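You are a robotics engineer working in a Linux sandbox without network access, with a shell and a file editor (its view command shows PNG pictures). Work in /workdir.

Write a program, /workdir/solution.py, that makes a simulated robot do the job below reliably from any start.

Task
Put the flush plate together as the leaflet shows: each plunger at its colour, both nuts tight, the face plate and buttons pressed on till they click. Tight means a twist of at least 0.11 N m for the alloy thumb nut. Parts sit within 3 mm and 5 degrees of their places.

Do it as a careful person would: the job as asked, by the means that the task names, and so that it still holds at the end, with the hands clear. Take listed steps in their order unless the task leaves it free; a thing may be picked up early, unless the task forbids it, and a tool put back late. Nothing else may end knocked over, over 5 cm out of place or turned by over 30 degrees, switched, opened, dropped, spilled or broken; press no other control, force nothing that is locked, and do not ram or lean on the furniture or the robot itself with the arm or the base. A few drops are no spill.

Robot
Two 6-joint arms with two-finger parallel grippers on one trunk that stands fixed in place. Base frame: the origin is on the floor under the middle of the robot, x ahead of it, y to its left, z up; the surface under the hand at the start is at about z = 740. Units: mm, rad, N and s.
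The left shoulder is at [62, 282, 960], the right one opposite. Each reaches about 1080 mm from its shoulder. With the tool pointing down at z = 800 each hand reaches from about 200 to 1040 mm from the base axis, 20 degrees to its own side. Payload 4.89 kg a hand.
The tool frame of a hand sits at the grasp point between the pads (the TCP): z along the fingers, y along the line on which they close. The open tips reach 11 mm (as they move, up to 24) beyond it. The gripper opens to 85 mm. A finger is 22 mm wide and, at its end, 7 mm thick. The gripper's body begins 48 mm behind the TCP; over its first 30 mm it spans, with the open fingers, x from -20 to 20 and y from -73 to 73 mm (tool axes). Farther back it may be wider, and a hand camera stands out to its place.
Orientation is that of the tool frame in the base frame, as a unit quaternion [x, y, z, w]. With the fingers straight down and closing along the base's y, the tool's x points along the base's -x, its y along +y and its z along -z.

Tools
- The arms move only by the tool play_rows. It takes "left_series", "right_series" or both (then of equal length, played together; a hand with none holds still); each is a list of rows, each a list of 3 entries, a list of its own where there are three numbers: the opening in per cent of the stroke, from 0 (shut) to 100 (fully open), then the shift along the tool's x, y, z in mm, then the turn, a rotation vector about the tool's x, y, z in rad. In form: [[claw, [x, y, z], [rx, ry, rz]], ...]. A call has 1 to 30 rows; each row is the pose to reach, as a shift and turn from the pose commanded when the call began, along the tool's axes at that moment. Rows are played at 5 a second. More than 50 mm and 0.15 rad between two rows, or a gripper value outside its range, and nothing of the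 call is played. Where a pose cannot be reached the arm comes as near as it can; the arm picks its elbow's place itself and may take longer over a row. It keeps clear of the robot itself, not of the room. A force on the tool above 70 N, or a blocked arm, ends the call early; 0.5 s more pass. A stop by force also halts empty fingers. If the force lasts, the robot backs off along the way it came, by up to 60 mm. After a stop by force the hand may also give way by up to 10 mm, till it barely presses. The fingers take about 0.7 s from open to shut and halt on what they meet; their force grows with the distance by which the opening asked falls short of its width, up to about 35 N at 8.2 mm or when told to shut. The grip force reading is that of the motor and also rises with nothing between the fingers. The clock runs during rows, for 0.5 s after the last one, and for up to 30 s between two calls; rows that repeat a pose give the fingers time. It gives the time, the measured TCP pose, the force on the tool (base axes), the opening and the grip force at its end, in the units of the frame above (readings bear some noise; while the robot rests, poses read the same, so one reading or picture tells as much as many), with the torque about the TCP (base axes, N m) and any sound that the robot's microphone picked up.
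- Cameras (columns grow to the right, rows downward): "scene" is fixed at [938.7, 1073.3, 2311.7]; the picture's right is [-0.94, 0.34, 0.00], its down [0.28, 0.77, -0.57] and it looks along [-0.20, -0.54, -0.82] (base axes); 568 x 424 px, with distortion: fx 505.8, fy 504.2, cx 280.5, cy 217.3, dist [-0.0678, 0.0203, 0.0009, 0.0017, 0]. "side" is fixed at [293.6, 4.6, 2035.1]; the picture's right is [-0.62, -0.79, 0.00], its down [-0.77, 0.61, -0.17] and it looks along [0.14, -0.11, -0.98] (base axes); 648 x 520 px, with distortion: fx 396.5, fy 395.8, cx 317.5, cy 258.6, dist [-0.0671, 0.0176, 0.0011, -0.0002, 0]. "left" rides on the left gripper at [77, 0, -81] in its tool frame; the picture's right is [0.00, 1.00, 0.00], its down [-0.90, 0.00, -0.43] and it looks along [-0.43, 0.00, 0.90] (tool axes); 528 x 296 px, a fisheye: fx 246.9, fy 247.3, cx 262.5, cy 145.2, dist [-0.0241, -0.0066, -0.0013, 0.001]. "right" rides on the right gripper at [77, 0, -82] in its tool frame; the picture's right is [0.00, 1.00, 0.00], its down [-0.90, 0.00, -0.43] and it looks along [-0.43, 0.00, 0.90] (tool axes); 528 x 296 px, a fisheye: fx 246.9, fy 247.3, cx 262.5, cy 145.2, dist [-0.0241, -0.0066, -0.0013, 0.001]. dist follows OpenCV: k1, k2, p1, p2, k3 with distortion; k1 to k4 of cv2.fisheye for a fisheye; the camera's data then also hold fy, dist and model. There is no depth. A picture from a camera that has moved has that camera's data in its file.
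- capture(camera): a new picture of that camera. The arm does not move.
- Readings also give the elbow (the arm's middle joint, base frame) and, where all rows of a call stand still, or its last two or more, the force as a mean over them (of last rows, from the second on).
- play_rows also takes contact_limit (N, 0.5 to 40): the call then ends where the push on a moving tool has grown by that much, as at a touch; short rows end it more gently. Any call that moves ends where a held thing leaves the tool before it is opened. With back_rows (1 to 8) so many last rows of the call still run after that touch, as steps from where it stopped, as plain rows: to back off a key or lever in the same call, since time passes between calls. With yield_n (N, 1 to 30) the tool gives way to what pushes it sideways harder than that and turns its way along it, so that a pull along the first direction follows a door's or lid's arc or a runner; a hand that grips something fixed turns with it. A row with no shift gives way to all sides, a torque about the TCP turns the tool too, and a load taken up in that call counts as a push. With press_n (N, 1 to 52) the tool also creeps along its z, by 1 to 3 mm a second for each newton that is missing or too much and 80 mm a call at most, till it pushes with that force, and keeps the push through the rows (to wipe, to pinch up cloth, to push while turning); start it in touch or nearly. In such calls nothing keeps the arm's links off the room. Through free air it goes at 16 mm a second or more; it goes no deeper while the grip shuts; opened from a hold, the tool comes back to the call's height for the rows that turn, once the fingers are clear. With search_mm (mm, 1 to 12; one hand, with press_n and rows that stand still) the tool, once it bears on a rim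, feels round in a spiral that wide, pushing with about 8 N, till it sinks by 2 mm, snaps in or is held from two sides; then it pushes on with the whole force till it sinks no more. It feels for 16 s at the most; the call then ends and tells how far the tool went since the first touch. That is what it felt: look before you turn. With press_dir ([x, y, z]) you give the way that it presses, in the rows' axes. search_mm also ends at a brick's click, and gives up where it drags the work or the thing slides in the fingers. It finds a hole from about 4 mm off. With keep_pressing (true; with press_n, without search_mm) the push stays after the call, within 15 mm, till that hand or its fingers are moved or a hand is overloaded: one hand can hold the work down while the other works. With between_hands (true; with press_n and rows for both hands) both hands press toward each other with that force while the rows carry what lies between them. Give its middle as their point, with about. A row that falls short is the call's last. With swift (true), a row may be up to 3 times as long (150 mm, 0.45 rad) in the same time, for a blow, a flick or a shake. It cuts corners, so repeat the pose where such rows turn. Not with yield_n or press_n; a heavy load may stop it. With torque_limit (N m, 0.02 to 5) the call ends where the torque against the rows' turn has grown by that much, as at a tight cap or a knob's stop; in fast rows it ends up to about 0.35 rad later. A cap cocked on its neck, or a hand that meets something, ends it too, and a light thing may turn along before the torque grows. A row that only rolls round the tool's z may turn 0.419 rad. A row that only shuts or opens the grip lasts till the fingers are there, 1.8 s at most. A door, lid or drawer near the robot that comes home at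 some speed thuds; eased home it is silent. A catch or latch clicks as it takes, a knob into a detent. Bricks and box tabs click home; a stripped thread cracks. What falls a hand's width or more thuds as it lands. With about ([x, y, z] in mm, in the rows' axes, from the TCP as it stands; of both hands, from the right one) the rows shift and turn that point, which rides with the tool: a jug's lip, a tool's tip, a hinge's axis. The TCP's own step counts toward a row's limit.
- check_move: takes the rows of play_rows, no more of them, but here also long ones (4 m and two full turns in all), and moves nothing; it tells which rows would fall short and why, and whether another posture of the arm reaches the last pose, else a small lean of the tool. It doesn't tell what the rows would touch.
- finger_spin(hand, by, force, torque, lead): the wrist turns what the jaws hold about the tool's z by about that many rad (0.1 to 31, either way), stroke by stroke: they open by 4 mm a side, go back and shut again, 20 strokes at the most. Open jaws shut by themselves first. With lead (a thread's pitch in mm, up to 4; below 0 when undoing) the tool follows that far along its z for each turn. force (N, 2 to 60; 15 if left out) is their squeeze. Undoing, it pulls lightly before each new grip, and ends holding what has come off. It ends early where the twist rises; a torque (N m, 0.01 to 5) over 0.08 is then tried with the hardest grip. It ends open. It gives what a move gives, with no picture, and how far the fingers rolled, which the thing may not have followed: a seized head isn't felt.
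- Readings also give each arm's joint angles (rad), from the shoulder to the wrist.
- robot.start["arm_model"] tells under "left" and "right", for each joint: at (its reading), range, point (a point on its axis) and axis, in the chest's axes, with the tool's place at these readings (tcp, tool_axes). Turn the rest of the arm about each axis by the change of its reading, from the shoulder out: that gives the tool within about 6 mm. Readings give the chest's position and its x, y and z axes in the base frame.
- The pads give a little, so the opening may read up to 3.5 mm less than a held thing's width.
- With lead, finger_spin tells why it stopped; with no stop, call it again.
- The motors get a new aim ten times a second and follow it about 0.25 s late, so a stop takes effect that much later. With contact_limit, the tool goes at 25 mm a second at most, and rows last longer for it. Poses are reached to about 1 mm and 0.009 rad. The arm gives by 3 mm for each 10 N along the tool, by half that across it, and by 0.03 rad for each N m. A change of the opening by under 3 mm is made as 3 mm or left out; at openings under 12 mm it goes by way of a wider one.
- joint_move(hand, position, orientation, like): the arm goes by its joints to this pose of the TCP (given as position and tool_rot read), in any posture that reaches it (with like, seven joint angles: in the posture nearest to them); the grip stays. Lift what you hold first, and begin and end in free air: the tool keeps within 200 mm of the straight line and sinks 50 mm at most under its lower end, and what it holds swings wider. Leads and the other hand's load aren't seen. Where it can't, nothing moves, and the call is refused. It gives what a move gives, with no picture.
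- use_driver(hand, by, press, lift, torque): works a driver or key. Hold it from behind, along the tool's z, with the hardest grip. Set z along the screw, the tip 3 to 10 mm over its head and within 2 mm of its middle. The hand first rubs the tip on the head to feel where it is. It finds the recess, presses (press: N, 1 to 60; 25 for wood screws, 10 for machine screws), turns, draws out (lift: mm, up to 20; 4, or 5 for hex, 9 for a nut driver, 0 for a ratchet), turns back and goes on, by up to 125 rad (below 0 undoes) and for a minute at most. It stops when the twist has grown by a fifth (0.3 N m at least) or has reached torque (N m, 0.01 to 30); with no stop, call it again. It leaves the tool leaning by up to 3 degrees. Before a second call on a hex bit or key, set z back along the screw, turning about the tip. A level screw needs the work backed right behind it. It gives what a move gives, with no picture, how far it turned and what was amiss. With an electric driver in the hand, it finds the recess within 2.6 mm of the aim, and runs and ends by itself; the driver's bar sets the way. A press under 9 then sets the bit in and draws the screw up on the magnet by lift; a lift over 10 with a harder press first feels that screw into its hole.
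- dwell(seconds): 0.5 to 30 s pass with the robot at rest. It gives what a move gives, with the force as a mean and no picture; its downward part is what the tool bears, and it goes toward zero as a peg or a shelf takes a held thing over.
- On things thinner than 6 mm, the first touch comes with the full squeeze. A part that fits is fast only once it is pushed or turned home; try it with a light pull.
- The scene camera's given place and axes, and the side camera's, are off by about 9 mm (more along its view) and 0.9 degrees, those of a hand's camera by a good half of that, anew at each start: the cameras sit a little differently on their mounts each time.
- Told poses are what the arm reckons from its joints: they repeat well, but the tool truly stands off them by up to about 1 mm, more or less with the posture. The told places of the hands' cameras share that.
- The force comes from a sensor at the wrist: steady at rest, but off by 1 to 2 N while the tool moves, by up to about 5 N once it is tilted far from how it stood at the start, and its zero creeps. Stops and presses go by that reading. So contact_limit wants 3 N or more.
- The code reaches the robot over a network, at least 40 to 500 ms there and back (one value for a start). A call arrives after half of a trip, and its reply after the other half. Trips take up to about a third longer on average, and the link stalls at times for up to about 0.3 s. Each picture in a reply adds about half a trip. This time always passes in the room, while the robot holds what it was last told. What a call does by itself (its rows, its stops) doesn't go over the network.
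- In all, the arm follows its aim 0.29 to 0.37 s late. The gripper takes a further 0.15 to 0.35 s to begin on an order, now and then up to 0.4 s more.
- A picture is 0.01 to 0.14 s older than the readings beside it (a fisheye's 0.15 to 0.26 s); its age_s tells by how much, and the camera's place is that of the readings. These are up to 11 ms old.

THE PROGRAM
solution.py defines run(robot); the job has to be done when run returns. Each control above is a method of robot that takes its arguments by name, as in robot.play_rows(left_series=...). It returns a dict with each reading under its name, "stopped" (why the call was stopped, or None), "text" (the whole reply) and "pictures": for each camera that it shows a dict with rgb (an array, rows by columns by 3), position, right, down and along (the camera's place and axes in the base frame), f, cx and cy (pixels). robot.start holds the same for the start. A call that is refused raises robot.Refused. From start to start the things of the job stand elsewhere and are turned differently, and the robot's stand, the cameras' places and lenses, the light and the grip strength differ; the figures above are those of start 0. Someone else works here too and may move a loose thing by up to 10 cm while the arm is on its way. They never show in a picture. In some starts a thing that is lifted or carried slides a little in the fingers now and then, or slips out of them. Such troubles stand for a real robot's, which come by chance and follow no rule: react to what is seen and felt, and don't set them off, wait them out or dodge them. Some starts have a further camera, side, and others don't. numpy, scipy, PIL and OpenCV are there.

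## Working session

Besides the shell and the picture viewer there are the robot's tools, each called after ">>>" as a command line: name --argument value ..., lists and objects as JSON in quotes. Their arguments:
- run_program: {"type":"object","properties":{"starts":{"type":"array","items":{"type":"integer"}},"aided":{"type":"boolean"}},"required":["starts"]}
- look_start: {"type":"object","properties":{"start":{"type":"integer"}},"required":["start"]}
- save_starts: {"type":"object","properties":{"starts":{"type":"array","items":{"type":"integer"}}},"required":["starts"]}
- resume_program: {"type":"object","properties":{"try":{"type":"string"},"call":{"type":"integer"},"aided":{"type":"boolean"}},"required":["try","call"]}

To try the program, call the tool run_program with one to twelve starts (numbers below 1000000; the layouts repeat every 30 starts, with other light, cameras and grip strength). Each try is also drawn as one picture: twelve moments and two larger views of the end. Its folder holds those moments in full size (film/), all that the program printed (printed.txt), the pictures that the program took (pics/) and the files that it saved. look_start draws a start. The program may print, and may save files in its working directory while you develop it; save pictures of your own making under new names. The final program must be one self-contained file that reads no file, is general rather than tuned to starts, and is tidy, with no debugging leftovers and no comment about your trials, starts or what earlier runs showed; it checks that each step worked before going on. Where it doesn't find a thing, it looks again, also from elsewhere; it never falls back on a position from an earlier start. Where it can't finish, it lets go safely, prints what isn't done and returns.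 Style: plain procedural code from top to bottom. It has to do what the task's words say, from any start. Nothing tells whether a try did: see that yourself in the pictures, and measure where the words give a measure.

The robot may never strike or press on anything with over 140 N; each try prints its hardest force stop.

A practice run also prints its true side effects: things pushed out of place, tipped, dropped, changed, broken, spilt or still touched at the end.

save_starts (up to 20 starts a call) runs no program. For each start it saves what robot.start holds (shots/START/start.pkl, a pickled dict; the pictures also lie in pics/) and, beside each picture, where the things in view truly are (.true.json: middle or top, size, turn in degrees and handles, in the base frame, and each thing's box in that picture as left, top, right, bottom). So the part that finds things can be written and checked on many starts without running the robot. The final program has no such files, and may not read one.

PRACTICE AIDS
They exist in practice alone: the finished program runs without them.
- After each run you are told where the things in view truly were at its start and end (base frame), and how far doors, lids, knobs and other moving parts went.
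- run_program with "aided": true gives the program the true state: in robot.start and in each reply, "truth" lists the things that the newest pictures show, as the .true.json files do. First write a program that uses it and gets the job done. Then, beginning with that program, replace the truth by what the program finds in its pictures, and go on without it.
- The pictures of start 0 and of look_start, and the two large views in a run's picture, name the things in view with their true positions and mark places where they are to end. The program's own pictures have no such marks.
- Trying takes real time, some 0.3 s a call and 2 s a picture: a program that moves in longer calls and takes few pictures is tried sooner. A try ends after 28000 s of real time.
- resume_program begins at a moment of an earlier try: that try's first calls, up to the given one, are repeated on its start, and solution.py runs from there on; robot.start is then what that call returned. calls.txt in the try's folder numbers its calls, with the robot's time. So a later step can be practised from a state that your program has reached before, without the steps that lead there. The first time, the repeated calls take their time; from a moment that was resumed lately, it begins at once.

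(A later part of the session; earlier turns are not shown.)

```bash
cd /workdir && cat src/c_survey.py
```

```text
# ---------------------------------------------------------------- the table from above

CORNER = np.array([200.0, -720.0])
EXTENT = np.array([960, 1460])


def table_grid(height, spacing):
    x, y = np.indices((EXTENT / spacing).astype(int)) * spacing
    return np.dstack([x + CORNER[0], y + CORNER[1], np.full(x.shape, state["table"] + height)])


def from_above(views, pictures, height, spacing):
    """Blends pictures taken from the views into one map of a level plane; the sharper view counts more."""
    grid = table_grid(height, spacing)
    total, weights = 0.0, 0.0
    for view, picture in zip(views, pictures):
        places = pixels(view, grid)
        sight = eye(view)[0] - grid
        weight = sampled(view["clear"], places) * (sight[..., 2] / 300 * (9e4 / np.sum(sight ** 2, axis=2)) ** 1.5) ** 2
        total = total + weight * sampled(picture, places)
        weights = weights + weight
    return (total / (weights + 0.002)).astype(np.float32)


def colour_sign(view, kind):
    """How much each pixel has the colour of a kind of thing, from -1 to 1."""
    red, green, blue = np.moveaxis(cv2.GaussianBlur(view["image"], (0, 0), 0.7) / view["wood"], 2, 0)
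    bright = (red + green + blue) / 3
    cool = (blue - red) / (blue + red + 0.12)
    leafy = (green - np.maximum(red, blue)) / (green + 0.15)
    grey = (cool - 0.09) / 0.06
    signs = {"frame": lambda: np.minimum(grey, (0.66 - bright) / 0.12),
             "board": lambda: np.where((bright > 1.05) | (cool < -0.25), 0, np.minimum(grey, (bright - 0.35) / 0.2)),
             "plate": lambda: np.minimum(grey + 0.5, (bright - 1.0) / 0.15),
             "bar": lambda: (-cool - 0.16) / 0.1,
             "blue": lambda: (cool - 0.43) / 0.08,
             "green": lambda: (leafy - 0.12) / 0.06}
    return np.clip(signs[kind](), -1, 1).astype(np.float32)


def peaks(values, spacing, apart, count):
    """The highest points of a map, as value and place."""
    tops = np.argwhere((values == ndimage.maximum_filter(values, int(2 * apart / spacing) + 1)) & (values > 0))
    found = []
    for top in sorted(tops, key=lambda cell: -values[tuple(cell)])[:8 * count]:
        if all(length(CORNER + spacing * top - place) > apart for _, place in found):
            found.append((float(values[tuple(top)]), CORNER + spacing * top))
    return found[:count]


def rectangles(views, kind, middle, count):
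    """Level poses where a rectangle of the kind's size and colour stands out, the best first."""
    half_x, half_y, _, top = SHAPES[kind]["boxes"][0]
    spacing = 4.0
    sign = from_above(views, [colour_sign(view, kind) for view in views], middle + top, spacing)
    reach = int(np.hypot(half_x + 20, half_y + 20) / spacing)
    offsets = np.moveaxis(np.indices((2 * reach + 1,) * 2) - reach, 0, 2) * spacing
    angles = np.arange(0, np.pi, np.pi / 60)
    scores = []
    for angle in angles:
        beyond = np.max(np.abs(offsets @ yawed(angle)[:2, :2]) - [half_x, half_y], axis=2)
        inside, around = beyond < -1, (beyond > 2) & (beyond < 16)
        kernel = (inside / inside.sum() - around / around.sum()).astype(np.float32)
        scores.append(cv2.filter2D(sign, -1, kernel, borderType=cv2.BORDER_CONSTANT) / 2)
    best = np.argmax(scores, axis=0)
    return [(score, (np.array([*place, state["table"] + middle]),
                     yawed(angles[best[tuple(((place - CORNER) / spacing).astype(int))]])))
            for score, place in peaks(np.max(scores, axis=0), spacing, 100, count)]


def oddness(view, size):
    """How far each pixel's colour is from all that runs on beyond it: high in spots, low along edges."""
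    shrink = 9 / size
    image = cv2.resize(view["image"] / view["wood"], None, fx=shrink, fy=shrink, interpolation=cv2.INTER_AREA)
    image = np.log(image + 0.15).astype(np.float32)
    image += 1.5 * (image - image.mean(axis=2, keepdims=True))
    lines, columns = image.shape[:2]
    padded = cv2.copyMakeBorder(image, 20, 20, 20, 20, cv2.BORDER_REPLICATE)
    least = np.inf
    for angle in np.arange(32) * np.pi / 16:
        apart = [np.linalg.norm(image - cv2.getRectSubPix(padded, (columns, lines), (
            (columns + 39) / 2 + step * np.cos(angle), (lines + 39) / 2 + step * np.sin(angle))), axis=2)
            for step in (8, 12, 16)]
        least = np.minimum(least, sum(apart) / 3)
    return cv2.resize(np.clip(least - 0.04, 0, 0.3), view["clear"].shape[::-1])


def find_rectangle(views, kind, middles):
    """The best fit of the frame, bar or plate, tried both ways round and at each height, and its support."""
    found = [(0.0, None, 0.0)]
    for middle in middles:
        for score, (position, rotation) in rectangles(views, kind, middle, 2):
            for way in (0, np.pi) if score > 0.27 else ():
                start = position, rotation @ yawed(way)
                pose = fit(views, SHAPES[kind], start, [6, 6, 4, 0, 0, 0.05], (5, 3, 2, 1.5))
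                sure = support(views, SHAPES[kind], pose)
                dots = sum(colour_at(views, colour, placed(pose, [x, y, z]), 8)
                           for colour, (x, y, _, z, _) in DOTS.items() if kind == "frame")
                found.append((min(score, 0.7) + sure + 0.1 * dots, pose, sure))
    return max(found, key=lambda entry: entry[0])[1:]


def colour_at(views, colour, point, radius):
    """How much of a colour the views show about a point, from 0 to 1."""
    disc = point + block((-radius, radius), (-radius, radius), (0, 0), radius / 4)
    shares = [np.mean(sampled(colour_sign(view, colour), pixels(view, disc)[None]) > 0)
              for view in best_views(views, point, 3)]
    return min(1.0, 3 * max(shares, default=0.0))


def best_views(views, point, count):
    """The nearest of the views that show a point clearly."""
    about = point + block((-12, 12), (-12, 12), (0, 0), 6)
    shares = [(sampled(view["clear"], pixels(view, about)[None]).mean(), view) for view in views]
    return [view for _, view in sorted((entry for entry in shares if entry[0] > 0.3), key=lambda entry: (
        entry[0] < 0.6, length(eye(entry[1])[0] - point)))][:count]


def find_leaflet(views):
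    """The middle of the front edge of the leaflet, which leans behind the frame, before the wall."""
    white = from_above(views, [colour_sign(view, "plate") for view in views], 5, 4.0)
    x, y = (np.indices((41, 131)) - np.array([20, 65])[:, None, None]) * 4.0
    sheet, before = (x > 2) & (np.abs(y) < 210), (x < -2) & (x > -30) & (np.abs(y) < 210)
    beside = (x > 2) & (x < 40) & (np.abs(y) > 225)
    kernel = sheet / sheet.sum() - 0.7 * before / before.sum() - 0.3 * beside / beside.sum()
    score = cv2.filter2D(np.clip(white, -1, 0.3), -1, kernel.astype(np.float32))
    places = table_grid(0, 4.0)[..., :2]
    behind = places[..., 0] > state["frame"][0][0] + 60
    return places[behind][score[behind].argmax()]


# ---------------------------------------------------------------- what stands where

SMALL = ["spring", "nut", "holder"]
BUTTONS = ["large button", "small button"]
ROUND = {"spring": 13, "nut": 10, "holder": 14, "small button": 21, "large button": 29,
         "blue plunger": 23, "green plunger": 23}


def mounted():
    return [{"kind": kind, "pose": compose(state["frame"], seat)} for kind, seat in state["mounted"]]


def is_mounted(kind):
    return any(kind == name for name, _ in state["mounted"])


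def heights(things, margin=0, with_leaflet=True):
    """A map of the heights above the table in 1 mm cells, with the leaflet and the wall, all widened by a margin."""
    found = np.zeros(EXTENT, np.float32)
    if with_leaflet:
        front, middle = (state["leaflet"] - CORNER).astype(int)
        slope = np.clip(1.4 * (np.arange(EXTENT[0]) - front + 16), 0, 275)
        found[:, max(0, middle - 235):middle + 235] = slope[:, None]
        found[front + 185:] = 600
    solids = [cloud for thing in things for cloud in clouds(thing["kind"], thing["pose"])]
    for cloud in sorted(solids, key=lambda cloud: cloud[:, 2].max()):
        corners = cv2.convexHull(np.round(cloud[:, 1::-1] - CORNER[::-1]).astype(np.int32))
        cv2.fillConvexPoly(found, corners, float(cloud[:, 2].max() - state["table"]))
    return cv2.dilate(found, cv2.getStructuringElement(cv2.MORPH_ELLIPSE, (2 * margin + 1,) * 2))


def all_but(thing=None):
    frame = {"kind": "frame", "pose": state["frame"]}
    return [other for other in state["things"] if other is not thing] + [frame] + mounted()


def height_at(height_map, points):
    cells = np.clip(points[..., :2] - CORNER + 0.5, 0, EXTENT - 1).astype(int)
    return state["table"] + height_map[cells[..., 0], cells[..., 1]]


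def ground():
    """The heights of all that a small part may lie on."""
    return heights([thing for thing in all_but() if thing["kind"] not in ROUND], with_leaflet=False)


def examine(views, floor, place, kind, close):
    """The likeliest pose of a round part near a place, in any way that it may lie, and how sure that is."""
    shape, big = SHAPES[kind], "button" in kind
    under = height_at(floor, place + block((-1, 1), (-1, 1), (0, 0), 0.15)[:, :2] * (0.8 * ROUND[kind] + 4))
    span = 13 if close or "plunger" in kind else 8
    low = under.min() - 15 * (under.min() > state["table"] + 30)
    levels = np.linspace(low, under.max(), 3 + 2 * int((under.max() - low) / 16))[1::2]
    shifts = block((-span, span), (-span, span), (low - levels[0], levels[0] - low), 1.8 if close and not big else 2.6)
    most_tilt = 0 if kind == "holder" else np.pi / 2 if kind == "spring" or big else np.pi
    tries = []
    for axis in directions(np.pi / 14 if close else np.pi / 6, most_tilt):
        rotation = swing(UP, axis)
        starts = [(np.array([*place, level + standing_height(kind, rotation)]), rotation) for level in levels]
        tries.append(max((best_shift(views, shape, start, shifts) for start in starts), key=lambda entry: entry[0]))
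    tries = tries[:1] + sorted(tries[1:], key=lambda entry: -entry[0])[:7 if close else 2]
    poses = [fit(views, shape, pose, [3, 3, 3 if close else 1, 0.2, 0.2, 0]) for _, pose in tries]
    sure, pose = max(((support(views, shape, pose) - 0.03 * (tilt(pose) > 0.15), pose) for pose in poses),
                     key=lambda entry: entry[0])
    if tilt(pose) < (0.2 if under.max() - low < 2 else 0.07):
        pose = fit(views, shape, levelled(pose), [2, 2, 2, 0, 0, 0])
    return sure, pose


def classified(views, floor, place, kinds, close):
    """The thing at a place, with how well each of the kinds fits there."""
    fits = {kind: examine(views, floor, place, kind, close) for kind in kinds}
    kind = max(fits, key=lambda name: fits[name][0] - 0.14 * (name == "nut"))
    return {"kind": kind, "pose": fits[kind][1], "likeness": {name: entry[0] for name, entry in fits.items()}}


def blanked(view):
    """The view without the edges of the frame, the bar, the plate and what is mounted."""
    spots = [(x, y, radius, z, z) for x, y, radius, z, _ in DOTS.values()]
    known = [placed(state["frame"], piece) for piece in pieces("frame")[1:] + drums(spots)]
    for thing in mounted() + [thing for thing in state["things"] if thing["kind"] in ("bar", "plate")]:
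        shape = SHAPES[thing["kind"]]
        edges = [] if thing["kind"] in BUTTONS else drums(shape.get("cylinders", []))
        for half_x, half_y, _, top in shape.get("boxes", []):
            edges = walls(half_x + 1, half_y + 1, -top, top) + hoops(shape["circles"], -top)
        known += [placed(thing["pose"], piece) for piece in edges]
    return without(view, known)


def hands_for(point):
    """The hands that can reach down to a point, the nearer one first."""
    far = {hand: length((point - state["shoulder"][hand])[:2]) for hand in SIDE}
    return [hand for hand in sorted(SIDE, key=far.get) if 230 < far[hand] < 975]


def rings(views, height, radius):
    """A map of how well a ring of edges with none inside it fits, at each place of a level plane."""
    far = 2 * np.hypot(*(np.indices((41, 41)) - 20))
    on, inside = np.abs(far - radius) < 3, far < radius - 6
    edges = from_above(views, [view["edges"].max(axis=0) for view in views], height, 2.0)
    return cv2.filter2D(edges, -1, (on / on.sum() - inside / inside.sum()).astype(np.float32))


def open_table():
    """A map in 2 mm cells of where a loose part may lie."""
    x, y, _ = np.moveaxis(table_grid(0, 2.0), 2, 0)
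    free = (heights([])[::2, ::2] < 20) & (x < state["leaflet"][0] + 70) & (np.abs(y) < 640)
    return cv2.erode(free.astype(np.uint8), np.ones((15, 15), np.uint8))


def round_things(views, earlier):
    """Things that may be loose round parts, the surest first; earlier ones that aren't seen again come last."""
    def spots(pictures, height, blur):
        return cv2.GaussianBlur(from_above(views, pictures, height, 2.0), (0, 0), blur)

    floor = ground()
    high = floor[::2, ::2] > 30
    searches = [(spots([np.maximum(colour_sign(view, colour), 0) for view in views], 25, 3), 0.2, 6,
                 [colour + " plunger"]) for colour in DOTS]
    searches += [(np.where(high, rings(views, 74, ROUND[kind]), rings(views, 23, ROUND[kind])), 0.18, 6, BUTTONS)
                 for kind in BUTTONS]
    odd = [oddness(view, 14) for view in views]
    searches.append((np.where(high, spots(odd, 52, 2.5), spots(odd, 16, 2.5)), 0.12, 40, SMALL))
    found = []
    for values, least, count, kinds in searches:
        for value, place in peaks(values * open_table(), 2.0, 18, count):
            point = np.array([*place, state["table"] + 16])
            taken = any(length(thing["pose"][0][:2] - place) < 15 for _, thing in found if "plunger" in thing["kind"])
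            showing = best_views(views, point, 3)
            if value > least and not taken and len(showing) > 1 and hands_for(point):
                thing = classified(showing, floor, place, kinds, False)
                thing["likeness"] = {kind: sure * min(1.0, value / (2 * least))
                                     for kind, sure in thing["likeness"].items()}
                if thing["likeness"][thing["kind"]] > (0.3 if kinds is BUTTONS else 0.2):
                    found.append((thing["likeness"][thing["kind"]] + (len(kinds) == 1), thing))
    things = []
    for thing in [thing for _, thing in sorted(found, key=lambda entry: -entry[0])] + earlier:
        if all(length(thing["pose"][0] - other["pose"][0]) > 4 + max(ROUND[thing["kind"]], ROUND[other["kind"]])
               for other in things):
            things.append(thing)
    return things


def sureness(thing):
    return max(thing.get("likeness", {}).values(), default=1.0)


def strike_off(*things):
    state["things"] = [other for other in state["things"] if all(other is not thing for thing in things)]


def take_stock(views):
    """Lists the boards and the loose parts that pictures from above show."""
    earlier = [{**thing, "likeness": {kind: 0.4 * sure / sureness(thing) for kind, sure in thing["likeness"].items()}}
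               for thing in state["things"] if thing["kind"] in ROUND and sureness(thing) > 0.39]
    things = state["things"] = []
    for score, pose in rectangles(views, "board", 0, 2):
        if score > 0.38:
            things.append({"kind": "board", "likeness": {},
                           "pose": fit(views, SHAPES["board"], pose, [5, 5, 0, 0, 0, 0.04], (4, 2, 1.5))})
    for kind, middles in (("plate", (13, 57)), ("bar", (11, 45))):
        pose = None if is_mounted(kind) else find_rectangle(views, kind, middles)[0]
        if pose:
            things.append({"kind": kind, "pose": pose, "likeness": {kind: 1.0}})
    things += round_things([with_edges(blanked(view), 0.8) for view in views], earlier)


def comb_table(views, kind):
    """Tries a round part wherever edges run in all directions, and lists what fits better than all known there."""
    views, floor = [with_edges(blanked(view), 0.8) for view in views], ground()
    corners = [np.min([cv2.GaussianBlur(edges * view["clear"], (0, 0), 0.45 * ROUND[kind]) for edges in view["edges"]],
                      axis=0) for view in views]
    busy = (from_above(views, corners, 14, 2.0) * open_table())[::7, ::7]
    points = table_grid(16, 2.0)[::7, ::7].reshape(-1, 3)[np.argsort(-busy.ravel())[:240]]
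    found = [examine(best_views(views, point, 3), floor, point[:2], kind, False)
             for point in points if hands_for(point) and len(best_views(views, point, 3)) > 1]
    listed = 0
    for sure, pose in sorted(found, key=lambda entry: -entry[0]):
        rivals = [thing for thing in state["things"]
                  if thing["kind"] in ROUND and length(thing["pose"][0] - pose[0]) < ROUND[kind] + 4]
        if listed < 4 and sure > 0.3 and all(sureness(thing) < sure for thing in rivals):
            strike_off(*rivals)
            state["things"].append({"kind": kind, "pose": pose, "likeness": {kind: sure}})
            listed += 1
```

```bash
cd /workdir && cat src/e_moves.py
```

```text
# ---------------------------------------------------------------- looking about

def take_over(hand):
    """Gets the other hand out of the way."""
    for other in SIDE:
        if other != hand:
            park(other)


def views_from_above(hand):
    """Four pictures of the hand's half of the table, from other places at each survey."""
    take_over(hand)
    state["opening"][hand] = STROKE
    rotation = DOWN @ turn([0, 0.26, 0])
    shift = [(0, 0, 0), (-40, 30, -30), (30, -30, -20)][state["surveys"] % 3]
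    views = []
    for x, y in ((480, 460), (750, 460), (750, 170), (480, 170)):
        camera = np.array([x, SIDE[hand] * y, state["table"] + 390]) + shift
        travel(hand, within_reach(hand, (camera - rotation @ [77, 0, -81], rotation)), 260)
        views.append(past_fingers(look(hand)))
    return views


def calibrate(hand):
    """Finds how the hand's camera truly sits, from pictures of the frame taken all round it."""
    take_over(hand)
    views = []
    for distance, roll, lean in ((190, -1.9, 0), (260, -1, -0.3), (190, 0, 0.35), (170, 0, -0.3), (190, 1, 0.35),
                                 (190, 1.9, 0)):
        travel(hand, aiming(hand, state["frame"][0] + 10 * UP, distance, roll, lean), 100)
        views.append(look(hand))
    views = [views[k] for k in (2, 3, 1, 4, 0, 5)]
    told, chance, found = state["mount"][hand], np.random.default_rng(0), []
    while len(found) < 10 and all(entry[0] < 0.64 for entry in found):
        stray = chance.normal(0, 4, (2, 3)) * bool(found)
        state["mount"][hand], pose = (told[0] + stray[0], told[1]), (state["frame"][0] + stray[1], state["frame"][1])
        for count, reaches in ((2, (16, 12, 9, 6)), (4, (12, 9, 6, 4)), (6, (9, 6, 4, 3)), (6, (2, 1.5, 1.5))):
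            used = [past_fingers(view, int(reaches[0] / 2 + 1)) for view in views[:count]]
            pose = fit(used, SHAPES["frame"], at_height(pose, state["table"]), [8, 8, 0.3, 0, 0, 0.04], reaches, True)
        found.append((support(used, SHAPES["frame"], pose), at_height(pose, state["table"]), state["mount"][hand]))
    sure, pose, mount = max(found, key=lambda entry: entry[0])
    if sure > 0.5:
        state["frame"] = pose
    state["mount"][hand] = mount if sure > 0.5 else told
    return sure > 0.5


def past_mounted(view):
    """The view without the fingers, the held part and the mounted parts that hide the frame or the plate."""
    things = [thing for thing in mounted() if thing["kind"] in BUTTONS or not is_mounted("plate")]
    hidden = [cloud for thing in things for cloud in clouds(thing["kind"], thing["pose"])]
    if state["held"]:
        hidden += clouds(state["held"]["kind"], compose(view["tool"], state["held"]["pose"]))
    return without(past_fingers(view), hidden)


def fix_frame(views, reaches=(4, 3, 2, 1.5, 1.5)):
    """Corrects where the frame stands, by its own edges or by the plate on it; False if it isn't there."""
    kind, seat = ("plate", SEATS["plate"][0]) if is_mounted("plate") else ("frame", (np.zeros(3), np.eye(3)))
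    views = [past_mounted(view) for view in views]
    pose = fit(views, SHAPES[kind], compose(state["frame"], seat), [3, 3, 0, 0, 0, 0.03], reaches)
    seen = support(views, SHAPES[kind], pose) > 0.45
    if seen:
        state["frame"] = compose(pose, inverse(seat))
    return seen


def find_frame(views):
    """Finds the frame anew, or the plate on it, if the views don't show it where it was."""
    if state["frame"] is None or not fix_frame(views):
        kind, z = ("plate", SEATS["plate"][0][0][2]) if is_mounted("plate") else ("frame", 0)
        pose, sure = find_rectangle(views, kind, [z])
        if pose and (state["frame"] is None or sure > 0.4):
            state["frame"] = at_height(pose, state["table"])
    return state["frame"] is not None


def survey(missing=None):
    state.update(surveys=state["surveys"] + 1, stale=False)
    views = [view for hand in SIDE for view in views_from_above(hand)]
    find_frame(views)
    take_stock(views)
    if missing in SMALL + BUTTONS:
        comb_table(views, missing)


def close_views(hand, middle, height, rolls):
    """Pictures of a place with the hand right over it, rolled in turn, so that the camera goes round it."""
    take_over(hand)
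    state["opening"][hand] = STROKE
    others = heights(all_but())
    for radius, above in ((75, 25), (110, -55)):
        around = middle + block((-radius, radius), (-radius, radius), (0, 0), 5)
        height = max(height, height_at(others, around).max() - state["table"] + above)
    views = []
    for roll in rolls[::1 if posture(hand, measured(hand))["roll"] < 0 else -1]:
        pose = within_reach(hand, upright_tool(hand, [*middle[:2], state["table"] + height], roll))
        travel(hand, pose, height if views else 100)
        views.append(look(hand))
        if state["reading"]["stopped"]:
            break
    return views


def hand_at(thing):
    """The hand that usually takes this kind of part, or the other one if only that gets there."""
    usual = state["hand for"].get(thing["kind"])
    near = hands_for(thing["pose"][0])
    return usual if usual in near or not near else near[0]


def like_underside(views, kind, pose):
    """Above 0 if the face that a pose has below shows the wide hole of an underside, below 0 if it doesn't."""
    wide, other, bias = (3.8, 2.4, 0.25) if kind == "nut" else (8.8, 14.0, -0.25)
    z = SHAPES[kind]["cylinders"][0][3]
    views = [view for view in views if unit(placed(inverse(pose), eye(view)[0]) - z * UP)[2] < -0.26]
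    if not views:
        return 0.0
    wide, other = (support(views, {"circles": [(0, 0, radius, z, -1)]}, pose) for radius in (wide, other))
    return wide - other + bias


def tell_way_up(views, thing, top):
    """Tells the top of a nut or a button from its underside. On its edge it keeps the way up that was known."""
    position, rotation = thing["pose"]
    ways, on_edge = [thing["pose"], (position, rotation @ DOWN)], abs(rotation[2, 2]) < 0.5
    if on_edge and thing.get("known") and abs(rotation[:, 2] @ top) > 0.5:
        thing["pose"] = max(ways, key=lambda pose: pose[1][:, 2] @ top)
    else:
        thing.update(pose=max(ways, key=lambda pose: like_underside(views, thing["kind"], pose)), known=not on_edge)


def fit_flat_part(views, kind, pose):
    """Fits the bar or the plate, from tilted poses as well if it doesn't lie where it was thought to."""
    starts = [(raised(pose, lift), [4, 4, 4, 0.05, 0.05, 0.03], (8, 5)) for lift in (-3, 0, 3)]
    starts += [(compose(pose, (lift * UP, turn([roll, pitch, 0]))), [9, 9, 9, 0.2, 0.1, 0.06], (16, 12, 8, 5))
               for lift, roll, pitch in product((0, -14, 14), (0, -0.3, 0.3), (0, -0.2, 0.2))]
    starts += [(compose(pose, (np.array([0, aside, lift]), turn([roll, 0, 0]))), [9, 9, 9, 0.2, 0.1, 0.06], (12, 8, 5))
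               for roll, aside, lift in product((-0.7, 0.7, -1.2, 1.2), (0, -8, 8), (0, 10)) if kind == "bar"]
    found = []
    for start, slack, reaches in starts:
        if len(found) < 3 or max(sure for sure, _ in found) < 0.62:
            pose = fit(views, SHAPES[kind], start, slack, (*reaches, 3, 2, 1.5, 1.5))
            found.append((support(views, SHAPES[kind], pose), pose))
    return max(found, key=lambda entry: entry[0])


def inspect(thing, wanted):
    """Looks at a thing from near by, and corrects what it is and how it lies."""
    hand, (middle, attitude) = hand_at({**thing, "kind": wanted}), thing["pose"]
    thing["inspected"] = True
    if wanted in ROUND:
        views = [blanked(past_fingers(view)) for view in close_views(hand, middle, 82, [-1.9, 0, 1.9])]
        views = [with_edges(view, 2.0 if wanted in BUTTONS else 1.2) for view in views]
        for board in state["things"]:
            if board["kind"] == "board":
                board["pose"] = fit(views, SHAPES["board"], board["pose"], [1, 1, 0, 0, 0, 0.005])
        kinds = next((group for group in (SMALL, BUTTONS) if wanted in group), [wanted])
        thing.update(classified(views, ground(), middle[:2], kinds, True))
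        for propped in (6, 12, 18):
            if sureness(thing) < 0.4:
                other = classified(views, ground() + propped, middle[:2], kinds, True)
                thing.update(other if other["likeness"][other["kind"]] > 0.48 else {})
        if thing["kind"] in ("nut", *BUTTONS):
            tell_way_up(views, thing, attitude[:, 2])
    else:
        height = max(130, middle[2] - state["table"] + 110)
        views = [past_fingers(view) for view in close_views(hand, middle, height, [-1.5, 0, 1.5])]
        sure, pose = fit_flat_part(views, wanted, thing["pose"])
        thing.update(pose=levelled(pose) if tilt(pose) < 0.02 else pose, likeness={wanted: sure - 0.1})


def search_near(kind, point):
    """Searches round a place from near by, and lists what looks most like a round part of this kind."""
    views = close_views(hand_at({"kind": kind, "pose": (point, DOWN)}), point, 110, [-1.9, 0, 1.9])
    views, floor = [with_edges(blanked(past_fingers(view)), 1.0) for view in views], ground()
    places = point[:2] + block((-48, 48), (-48, 48), (0, 0), 16.1)[::2, :2]
    sure, pose = max((examine(views, floor, place, kind, False) for place in places), key=lambda entry: entry[0])
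    state["things"] = [thing for thing in state["things"]
                       if kind not in thing["likeness"] or length(thing["pose"][0] - pose[0]) > 15]
    state["things"].append({"kind": kind, "pose": pose, "likeness": {kind: sure}})


def near_frame(thing):
    return np.all(np.abs(placed(inverse(state["frame"]), thing["pose"][0])[:2]) < [150, 110])


def locate(kind):
    """A loose part of this kind, seen from near by; as long as there is none, it is searched for anew.

    One that may have fallen into the frame comes first, as it could be in the way of the other."""
    def promise(thing):
        fallen = kind in state["lost"] and near_frame(thing) and not thing.get("inspected")
        return 3 * thing["likeness"][kind] - 2 * sureness(thing) + 1.5 * fallen

    for search in range(6):
        misses = 0
        for thing in sorted((thing for thing in state["things"] if kind in thing["likeness"]), key=promise)[::-1][:6]:
            inspect(thing, kind)
            if sureness(thing) < (0.28 if thing.get("moved") else 0.35):
                strike_off(thing)
                misses += 1
            elif thing["kind"] == kind:
                return thing
            if misses > search:
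                break
        if search % 3 == 0 and kind in ROUND and kind in state["lost"]:
            search_near(kind, state["lost"][kind])
        else:
            survey(kind)
    return None


# ---------------------------------------------------------------- picking up and setting down

def lower(hand, goal, beyond, limit=4.0, step=2.0):
    """Goes straight down to a little beyond the goal, or till it touches; tells how far above the goal it ended."""
    start = at_height(goal, measured(hand)[0][2] - step)
    play(hand, [start] + poses_between(hand, start, raised(goal, -beyond), step), contact_limit=limit)
    return measured(hand)[0][2] - goal[0][2]


def rise(hand, height, step=12.0):
    move(hand, within_reach(hand, raised(measured(hand), height)), step=step)


def lose(hand, kind):
    state["lost"][kind] = measured(hand)[0]
    state.update(held=None, stale=True)


def holding(hand):
    """Whether the part is still between the fingers."""
    held = state["held"]
    if held and abs(width(hand) - held["grasp"]["width"]) > 4:
        lose(hand, held["kind"])
        grip(hand, held["grasp"]["leave"])
    return bool(state["held"])


def pick(hand, thing, plan):
    """Takes a part as planned, after a last look that it is still there."""
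    kind, tool, grasp = thing["kind"], plan["tool"], plan["grasp"]
    top = np.concatenate(clouds(kind, thing["pose"]))[:, 2].max()
    state["opening"][hand] = grasp["take"]
    above = max(top + 10 - placed(tool, hand_points(grasp)[0])[:, 2].min(), 10)
    if not travel(hand, within_reach(hand, raised(tool, above))):
        return False
    view = past_fingers(look(hand))
    seen = fit([view], SHAPES[kind], thing["pose"], [0.7, 0.7, 0.3, 0, 0, 0.005])
    if support([view], SHAPES[kind], seen) < 0.28 or length(seen[0] - thing["pose"][0]) > 2.5:
        return False
    if lower(hand, tool, 0, step=3.0) < 3:
        held = compose(inverse(measured(hand)), thing["pose"])
        grip(hand, 0)
        if abs(width(hand) - grasp["width"]) < 2.5:
            state["held"] = {"kind": kind, "hand": hand, "grasp": grasp, "pose": squared(kind, held),
                             "taken at": measured(hand), "known": thing.get("known")}
            strike_off(thing)
            if "plunger" in kind and tilt(thing["pose"]) < 0.3:
                state["things"].append({"kind": "holder", "pose": raised(levelled(thing["pose"]), -12), "likeness": {}})
            aside = way_out(thing)
            if aside.any():
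                move(hand, (measured(hand)[0] + aside, measured(hand)[1]), step=3.0)
            rise(hand, 30)
            return holding(hand)
        grip(hand, grasp["take"])
    rise(hand, above)
    return False


def squared(kind, held):
    """A part's pose in the tool frame once the pads have centred and aligned it; a round one's y is the tool's."""
    position, rotation = held
    if kind in ROUND and abs(rotation[1, 2]) < 0.5:
        axis = unit(rotation[:, 2] * [1, 0, 1])
        rotation = np.c_[np.cross([0, 1, 0], axis), [0, 1, 0], axis]
    across = rotation[:, np.abs(rotation[1]).argmax()]
    rotation = swing(across, [0, np.sign(across[1]), 0]) @ rotation
    return position * [1, 0, 1] - 3.9 * (kind == "plate") * rotation[:, 0], rotation


def let_go(hand, opening):
    grip(hand, opening)
    state["held"] = None
    rise(hand, 35)


def carry(hand, goal):
    """Carries the held part to a pose; a long one is first drawn back, clear of the leaflet, and then turned."""
    here = measured(hand)[0]
    long = state["held"]["kind"] not in ROUND and here[0] > goal[0][0] + 20
    arrived = travel(hand, goal, CARRY, [goal[0][0], here[1]] if long else None)
    return holding(hand) and arrived


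def set_down(hand, rotation):
    """Sets the held part down on a free spot, with the tool leaning so; if it feels something there, on another."""
    held = state["held"]
    for last in (False, True):
        tool = free_place(hand, rotation)
        carry(hand, within_reach(hand, raised(tool, 26)))
        if not holding(hand):
            return
        if lower(hand, tool, 6, limit=3.0) < 5 or last:
            break
        felt = compose(tool, held["pose"])[0], np.eye(3)
        state["things"].append({"kind": "holder", "pose": felt, "likeness": dict.fromkeys(SMALL, 0.38)})
    pose = compose(measured(hand), held["pose"])
    state["things"].append({"kind": held["kind"], "pose": pose, "likeness": {held["kind"]: 1.0},
                            "known": held["known"], "moved": True})
    let_go(hand, held["grasp"]["width"] + 16)
```

```bash
cd /workdir && cat src/f_job.py; cat build.py
```

```text
# ---------------------------------------------------------------- putting the parts on the frame
# Seats are poses in the frame's axes. For each kind: how far above its seat it is held ready, how far above
# its seat it comes to rest before it is pressed or screwed home, and how much that height may be off.

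def seat_at(x, z):
    return np.array([x, 0.0, z]), np.eye(3)


SEATS = {"spring": [seat_at(-45, 17), seat_at(45, 17)],
         "blue plunger": [seat_at(-45, 33)], "green plunger": [seat_at(45, 33)],
         "bar": [seat_at(0, 39)], "nut": [seat_at(-92, 48.5), seat_at(92, 48.5)], "plate": [seat_at(0, 53)],
         "large button": [seat_at(-45, 58)], "small button": [seat_at(45, 58)]}
APPROACH = {"spring": (28, 0, 3.5), "blue plunger": (24, 0, 3.5), "green plunger": (24, 0, 3.5), "bar": (28, 0, 3.5),
            "nut": (18, 4.0, 2.7), "plate": (17, 3.0, 2.9), "large button": (19, 1, 3.0), "small button": (19, 1, 3.0)}
ATTEMPTS = 20
PITCH = 0.8
SNUG, FIRM, TIGHT = 0.15, 0.2, 0.12  # N m: the twists to spin a nut down, to firm it up and to check it
PRESSED = ["plate", *BUTTONS]
NUDGES = [(0, 0)] * 3 + [(radius * np.cos(k * 2.4), radius * np.sin(k * 2.4))
                         for k, radius in enumerate(np.linspace(0.9, 2.4, 10))]


def seating_tool(hand, kind, seat, held):
    """The tool pose that brings a held part to its seat with the least roll, if the hand gets there."""
    ways = [compose(state["frame"], (seat[0], yawed(way))) for way in ([0] if kind == "plate" else [0, np.pi])]
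    tools = [compose(way, inverse(held)) for way in ways]
    tools = [tool for tool in tools if reachable(hand, raised(tool, APPROACH[kind][0]), 1)]
    return min(tools, key=lambda tool: abs(posture(hand, tool)["roll"]), default=None)


def seen_in_hand(view):
    """How the held part sits in the fingers by a picture, or None if it has slid too far to be made out."""
    kind, views = state["held"]["kind"], [past_fingers(view)]
    slack, reaches, least = (([1.5, 0.2, 0.7, 0, 0.03, 0], (4, 3, 2, 1.5), 0.25) if kind in ROUND else
                             ([2, 2, 1, 0.02, 0.02, 0.01], (8, 5, 3, 2, 1.5, 1.5), 0.4))
    seen = fit(views, SHAPES[kind], compose(view["tool"], state["held"]["pose"]), slack, reaches)
    return compose(inverse(view["tool"]), seen) if support(views, SHAPES[kind], seen) > least else None


def is_caught(hand, tool):
    """Whether the frame has come up with the held part: it is then in its place again once the part is lowered."""
    lower(hand, tool, 3)
    return holding(hand) and fix_frame([look(hand)])


def insert(hand, seat):
    """Lowers the held part onto its seat, feeling for the right depth; True if it rests there.

    The pads centre a round part better than a picture shows it, unless it has slid or won't go in."""
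    held, gap = state["held"], 0.0
    kind, (ready, rest, leeway) = held["kind"], APPROACH[held["kind"]]
    tool = seating_tool(hand, kind, seat, held["pose"])
    if tool is None or not carry(hand, raised(tool, ready)):
        return False
    for attempt, nudge in enumerate(NUDGES):
        if not holding(hand):
            break
        view = look(hand)
        seen = seen_in_hand(view)
        if seen and (kind not in ROUND or length(seen[0] - held["pose"][0]) > 2.2):
            held["pose"] = seen
        if kind != "plate" and not fix_frame([view]):
            state["stale"] = True
            return attempt > 0 and is_caught(hand, raised(tool, rest))
        if seen is None or (kind == "nut" and gap < 0):
            break
        tool = seating_tool(hand, kind, (seat[0] + [*nudge, 0], seat[1]), seen if attempt > 1 else held["pose"]) or tool
        gap = lower(hand, raised(tool, rest), leeway + 1.5)
        if abs(gap) < leeway or state["clicked"]:
            return holding(hand)
        move(hand, raised(tool, ready), step=8, rest=1)
    return False


def touch_top(hand, kind, seat, force=4.0, start=12.0):
    """Presses shut finger tips on a part at its seat; tells how much higher its top is than it is in the end."""
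    top = max(piece[:, 2].max() for piece in pieces(kind))
    roll = np.clip(posture(hand, measured(hand))["roll"], -2.5, 2.5)
    tool = upright_tool(hand, placed(state["frame"], seat[0] + (top + tip_depth(0)) * UP), roll)
    if not travel(hand, within_reach(hand, raised(tool, start))):
        return np.inf
    grip(hand, 0)
    gap = lower(hand, tool, 4 + force / 1.5, limit=force)
    rise(hand, 22)
    return gap


def press_home(hand, kind, seat):
    """Presses the plate or a button till it has clicked."""
    for force in (30, 40) if kind == "plate" else (18, 30):
        gap = touch_top(hand, kind, seat, force)
        if state["clicked"]:
            return abs(gap) < 3
    return False


def spin(hand, angle, lead, torque):
    text = note(state["robot"].finger_spin(hand=hand, by=angle, force=20, torque=torque, lead=lead))["text"]
    state["opening"][hand], state["held"] = width(hand), None
    return text


def tighten(hand, seat):
    """Spins a nut down, firms it up, and checks that it bears the twist that is asked for and sits on the bar."""
    for _ in range(6):
        text = spin(hand, 31, PITCH, SNUG)
        if "stopped:" in text:
            break
        position, rotation = measured(hand)
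        move(hand, (np.array([*placed(state["frame"], seat[0])[:2], position[2]]), rotation))
    if "torque asked for" in text:
        spin(hand, 0.6, PITCH, FIRM)
        text = spin(hand, 0.6, PITCH, TIGHT)
    rise(hand, 25)
    if "torque asked for" not in text or abs(touch_top(hand, "nut", seat)) > 2.2:
        return False
    state["stale"] |= not look_at_frame(hand)
    return True


def finish_nut(hand, seat, gap):
    """Tightens a nut that is on its stud already. One that spins freely on the bar is upside down and is taken off."""
    grasp = GRIPS["nut"]
    middle = placed(state["frame"], seat[0] + max(gap, 0) * UP)
    tool = middle + (grasp["tips"] + tip_depth(grasp["width"])) * UP, measured(hand)[1]
    grip(hand, grasp["take"])
    if lower(hand, tool, 0) < 3:
        grip(hand, 0)
    if abs(width(hand) - grasp["width"]) > 3:
        let_go(hand, grasp["take"])
        return False
    if gap > 2 or "torque asked for" in spin(hand, 20, 0.1, SNUG):
        return tighten(hand, seat)
    grip(hand, 0)
    state.update(stale=False, held={"kind": "nut", "hand": hand, "grasp": grasp, "taken at": tool, "known": True,
                                    "pose": squared("nut", compose(inverse(tool), (middle, DOWN)))})
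    rise(hand, 30)
    put_away()
    return False


def seen_on_seat(views, kind, seat):
    views = [past_fingers(view) for view in views]
    pose = fit(views, SHAPES[kind], compose(state["frame"], seat), [1, 1, 1, 0.02, 0.02, 0.01])
    return support(views, SHAPES[kind], pose) > 0.4


def came_to_its_seat(hand, kind, seat):
    """Feels and looks whether a part that was lost lies on its seat, and if so makes it fast where that is needed."""
    take_over(hand)
    _, rest, leeway = APPROACH[kind]
    for along in (-70, 70) if kind == "bar" else (0,):
        gap = touch_top(hand, kind, (seat[0] + [along, 0, 0], seat[1]), start=45)
        if not -2.5 < gap < rest + leeway:
            return False
    if kind == "nut":
        return finish_nut(hand, seat, gap)
    if kind in PRESSED:
        return press_home(hand, kind, seat)
    return seen_on_seat(close_views(hand, placed(state["frame"], seat[0]), 100, [-1.5, 0, 1.5]), kind, seat)


def look_at_frame(hand):
    """Measures the frame with this hand's camera."""
    return fix_frame(close_views(hand, state["frame"][0], 110, [-1.5, 1.5]), (8, 5, 3, 2, 1.5, 1.5))


def lies_on_frame(thing):
    return thing["pose"][0][2] > state["table"] + 24 and length(thing["pose"][0] - state["frame"][0]) < 230


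def best_plan(taker, thing, seat, tried):
    """A grasp that hasn't failed yet, if possible one that leads straight to the seat.

    Where the neighbours leave no room, the fingers open less, and doubtful neighbours are left to be felt for."""
    kind, pose = thing["kind"], thing["pose"]
    for tight, least in ((False, 0), (True, 0), (False, 0.5), (True, 0.5)):
        others = neighbours(thing, least)
        plans = straight_grasps(taker, thing, others, tight) if kind not in ROUND or tilt(pose) < 0.01 else []
        for plan in plans:
            held = squared(kind, compose(inverse(plan["tool"]), pose))
            plan["direct"] = (taker == state["hand for"][kind] and not (kind == "plate" and lies_on_frame(thing))
                              and abs(held[0][0]) < 31 and seating_tool(taker, kind, seat, held) is not None)
        plans.sort(key=lambda plan: not plan["direct"])
        for plan in plans + (leaning_grasps(taker, thing, others, tight) if kind in ROUND else []):
            if is_new(plan["tool"], tried):
                return plan
    return None


def make_room(hand, thing, tried):
    """Pushes a part that can't be grasped away from what is in the way; False if there is no way to."""
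    plan = push_plan(hand, thing, tried)
    if plan is None:
        return False
    tool = plan["tool"]
    tried.append(tool)
    state["opening"][hand] = 0.0
    if travel(hand, within_reach(hand, raised(tool, 20))) and lower(hand, tool, 4, limit=3.0) < 4:
        move(hand, (measured(hand)[0] + plan["push"] + 0.5 * UP, measured(hand)[1]), step=4.0, contact_limit=8.0)
        thing["pose"] = thing["pose"][0] + plan["shift"], thing["pose"][1]
    rise(hand, 40)
    if near_frame(thing):
        state["stale"] |= not look_at_frame(hand)
    return True


def put_away():
    """Sets down the part that a hand still holds."""
    held = state["held"]
    if held and holding(held["hand"]):
        set_down(held["hand"], measured(held["hand"])[1])


def install(kind, seat):
    """Puts one part on the frame, righting it on the table first if need be."""
    tried, state["clicked"] = [], False
    for attempt in range(ATTEMPTS):
        hand = state["hand for"][kind]
        if kind in state["lost"] and (state["stale"] or not attempt) and came_to_its_seat(hand, kind, seat):
            return True
        if state["stale"]:
            survey()
        if state["clicked"]:
            return came_to_its_seat(hand, kind, seat)
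        if not state["mounted"] and not frame_in_reach(state["frame"], 3):
            draw_frame_closer()
        hand = next((side for side in (hand, *SIDE) if reaches_seat(side, state["frame"], seat)), hand)
        state["hand for"][kind] = hand
        thing = locate(kind)
        if thing is None:
            return False
        if kind == "plate" and not lies_on_frame(thing) and not look_at_frame(hand):
            state["stale"] = True
            continue
        taker = hand_at(thing)
        plan = best_plan(taker, thing, seat, tried)
        if plan is None:
            if not make_room(taker, thing, tried):
                state["stale"], tried = True, []
        elif not pick(taker, thing, plan):
            tried.append(plan["tool"])
            state["stale"] |= near_frame(thing) and not look_at_frame(taker)
        elif not plan.get("direct"):
            set_down(taker, plan["ending"])
        elif not insert(hand, seat):
            put_away()
            if kind in state["lost"] and len(SEATS[kind]) > 1 and not state["stale"]:
                search_near(kind, placed(state["frame"], seat[0]))
        elif fasten(hand, kind, seat):
            return True
        else:
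            lose(hand, kind)
    return False


def fasten(hand, kind, seat):
    if kind == "nut":
        return tighten(hand, seat)
    let_go(hand, GRIPS[kind]["leave"])
    return press_home(hand, kind, seat) if kind in PRESSED else seen_on_seat([look(hand)], kind, seat)


def reaches_seat(hand, frame, seat, spare=3):
    return posture(hand, upright_tool(hand, placed(frame, seat[0] + 48 * UP)))["stretch"] < 816 - spare


def frame_in_reach(frame, spare):
    """Whether each part's hand gets over its seats, with the frame standing so."""
    return all(reaches_seat(hand, frame, seat, spare)
               for kind, hand in state["hand for"].items() for seat in SEATS[kind])


def draw_frame_closer():
    """Slides the frame by a sleeve, along a free way, as little as it takes to bring its seats in reach."""
    frame = state["frame"]
    others, base = heights(state["things"], 4), placed(frame, block((-116, 116), (-77, 77), (0, 0), 6)[::2])
    shifts = sorted(block((-150, 0), (-150, 150), (0, 0), 6)[::2], key=length)
    shift = next((shift for shift in shifts if frame_in_reach((frame[0] + shift, frame[1]), 12) and all(
        height_at(others, base + share * shift).max() <= state["table"] for share in (0.25, 0.5, 0.75, 1))), None)
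    if shift is None:
        return
    grasps = [(hand, compose(frame, (np.array([x, 0, 9 + tip_depth(19)]), yawed(way) @ DOWN)))
              for hand in SIDE for x in (-45, 45) for way in (0, np.pi)]
    grasps = [(hand, tool) for hand, tool in grasps if reachable(hand, raised(tool, 30))]
    if grasps:
        hand, tool = max(grasps, key=lambda entry: entry[1][0] @ unit(shift) - abs(posture(*entry)["roll"]))
        take_over(hand)
        state["opening"][hand] = 38
        if travel(hand, raised(tool, 25)) and lower(hand, tool, 0, step=3.0) < 3:
            grip(hand, 0)
            move(hand, (measured(hand)[0] + shift, measured(hand)[1]), step=6)
            state["frame"] = frame[0] + (measured(hand)[0] - tool[0]) * [1, 1, 0], frame[1]
        let_go(hand, 38)
        state["stale"] = not look_at_frame(hand)


def get_bearings():
    """Surveys the table, calibrates both cameras on the frame and shares the parts out between the hands."""
    for count in range(3):
        state.update(surveys=count, frame=None)
        views = [view for hand in SIDE for view in views_from_above(hand)]
        if find_frame(views) and all(calibrate(hand) for hand in list(SIDE)[::-1]):
            state["leaflet"] = find_leaflet(views)
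            take_stock(views)
            plates = [thing["pose"][0] for thing in state["things"] if thing["kind"] == "plate"]
            inner, outer = ("right", "left") if plates and plates[0][1] > state["frame"][0][1] else ("left", "right")
            state["hand for"] = {kind: outer if kind in PRESSED else inner for kind in SEATS}
            return True
    return False


def run(robot):
    begin(robot)
    steps = [(kind, seat) for kind, seats in SEATS.items() for seat in seats]
    try:
        if get_bearings():
            while steps and install(*steps[0]):
                state["mounted"].append(steps.pop(0))
    except (robot.Refused, ValueError, cv2.error) as error:
        print("Stopped early:", error)
    put_away()
    for hand in SIDE:
        park(hand)
    if steps:
        print("Not done:", ", ".join(kind for kind, _ in steps))
import glob,sys
s=''.join(open(f).read() for f in sorted(glob.glob('/workdir/src/[a-y]_*.py')))
mode=sys.argv[1] if len(sys.argv)>1 else 'dev'
if mode!='final':
    s+=open('/workdir/devhooks.py').read()
    s+='RESUME = %r\n'%(open(sys.argv[2],'rb').read() if len(sys.argv)>2 and sys.argv[2].endswith('.pkl') else None)
    for f in sys.argv[2:]:
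        if f.endswith('.py'): s+='\n'+open(f).read()
compile(s,'solution.py','exec'); open('/workdir/solution.py','w').write(s); print(mode,len(s.splitlines()),'lines')
```

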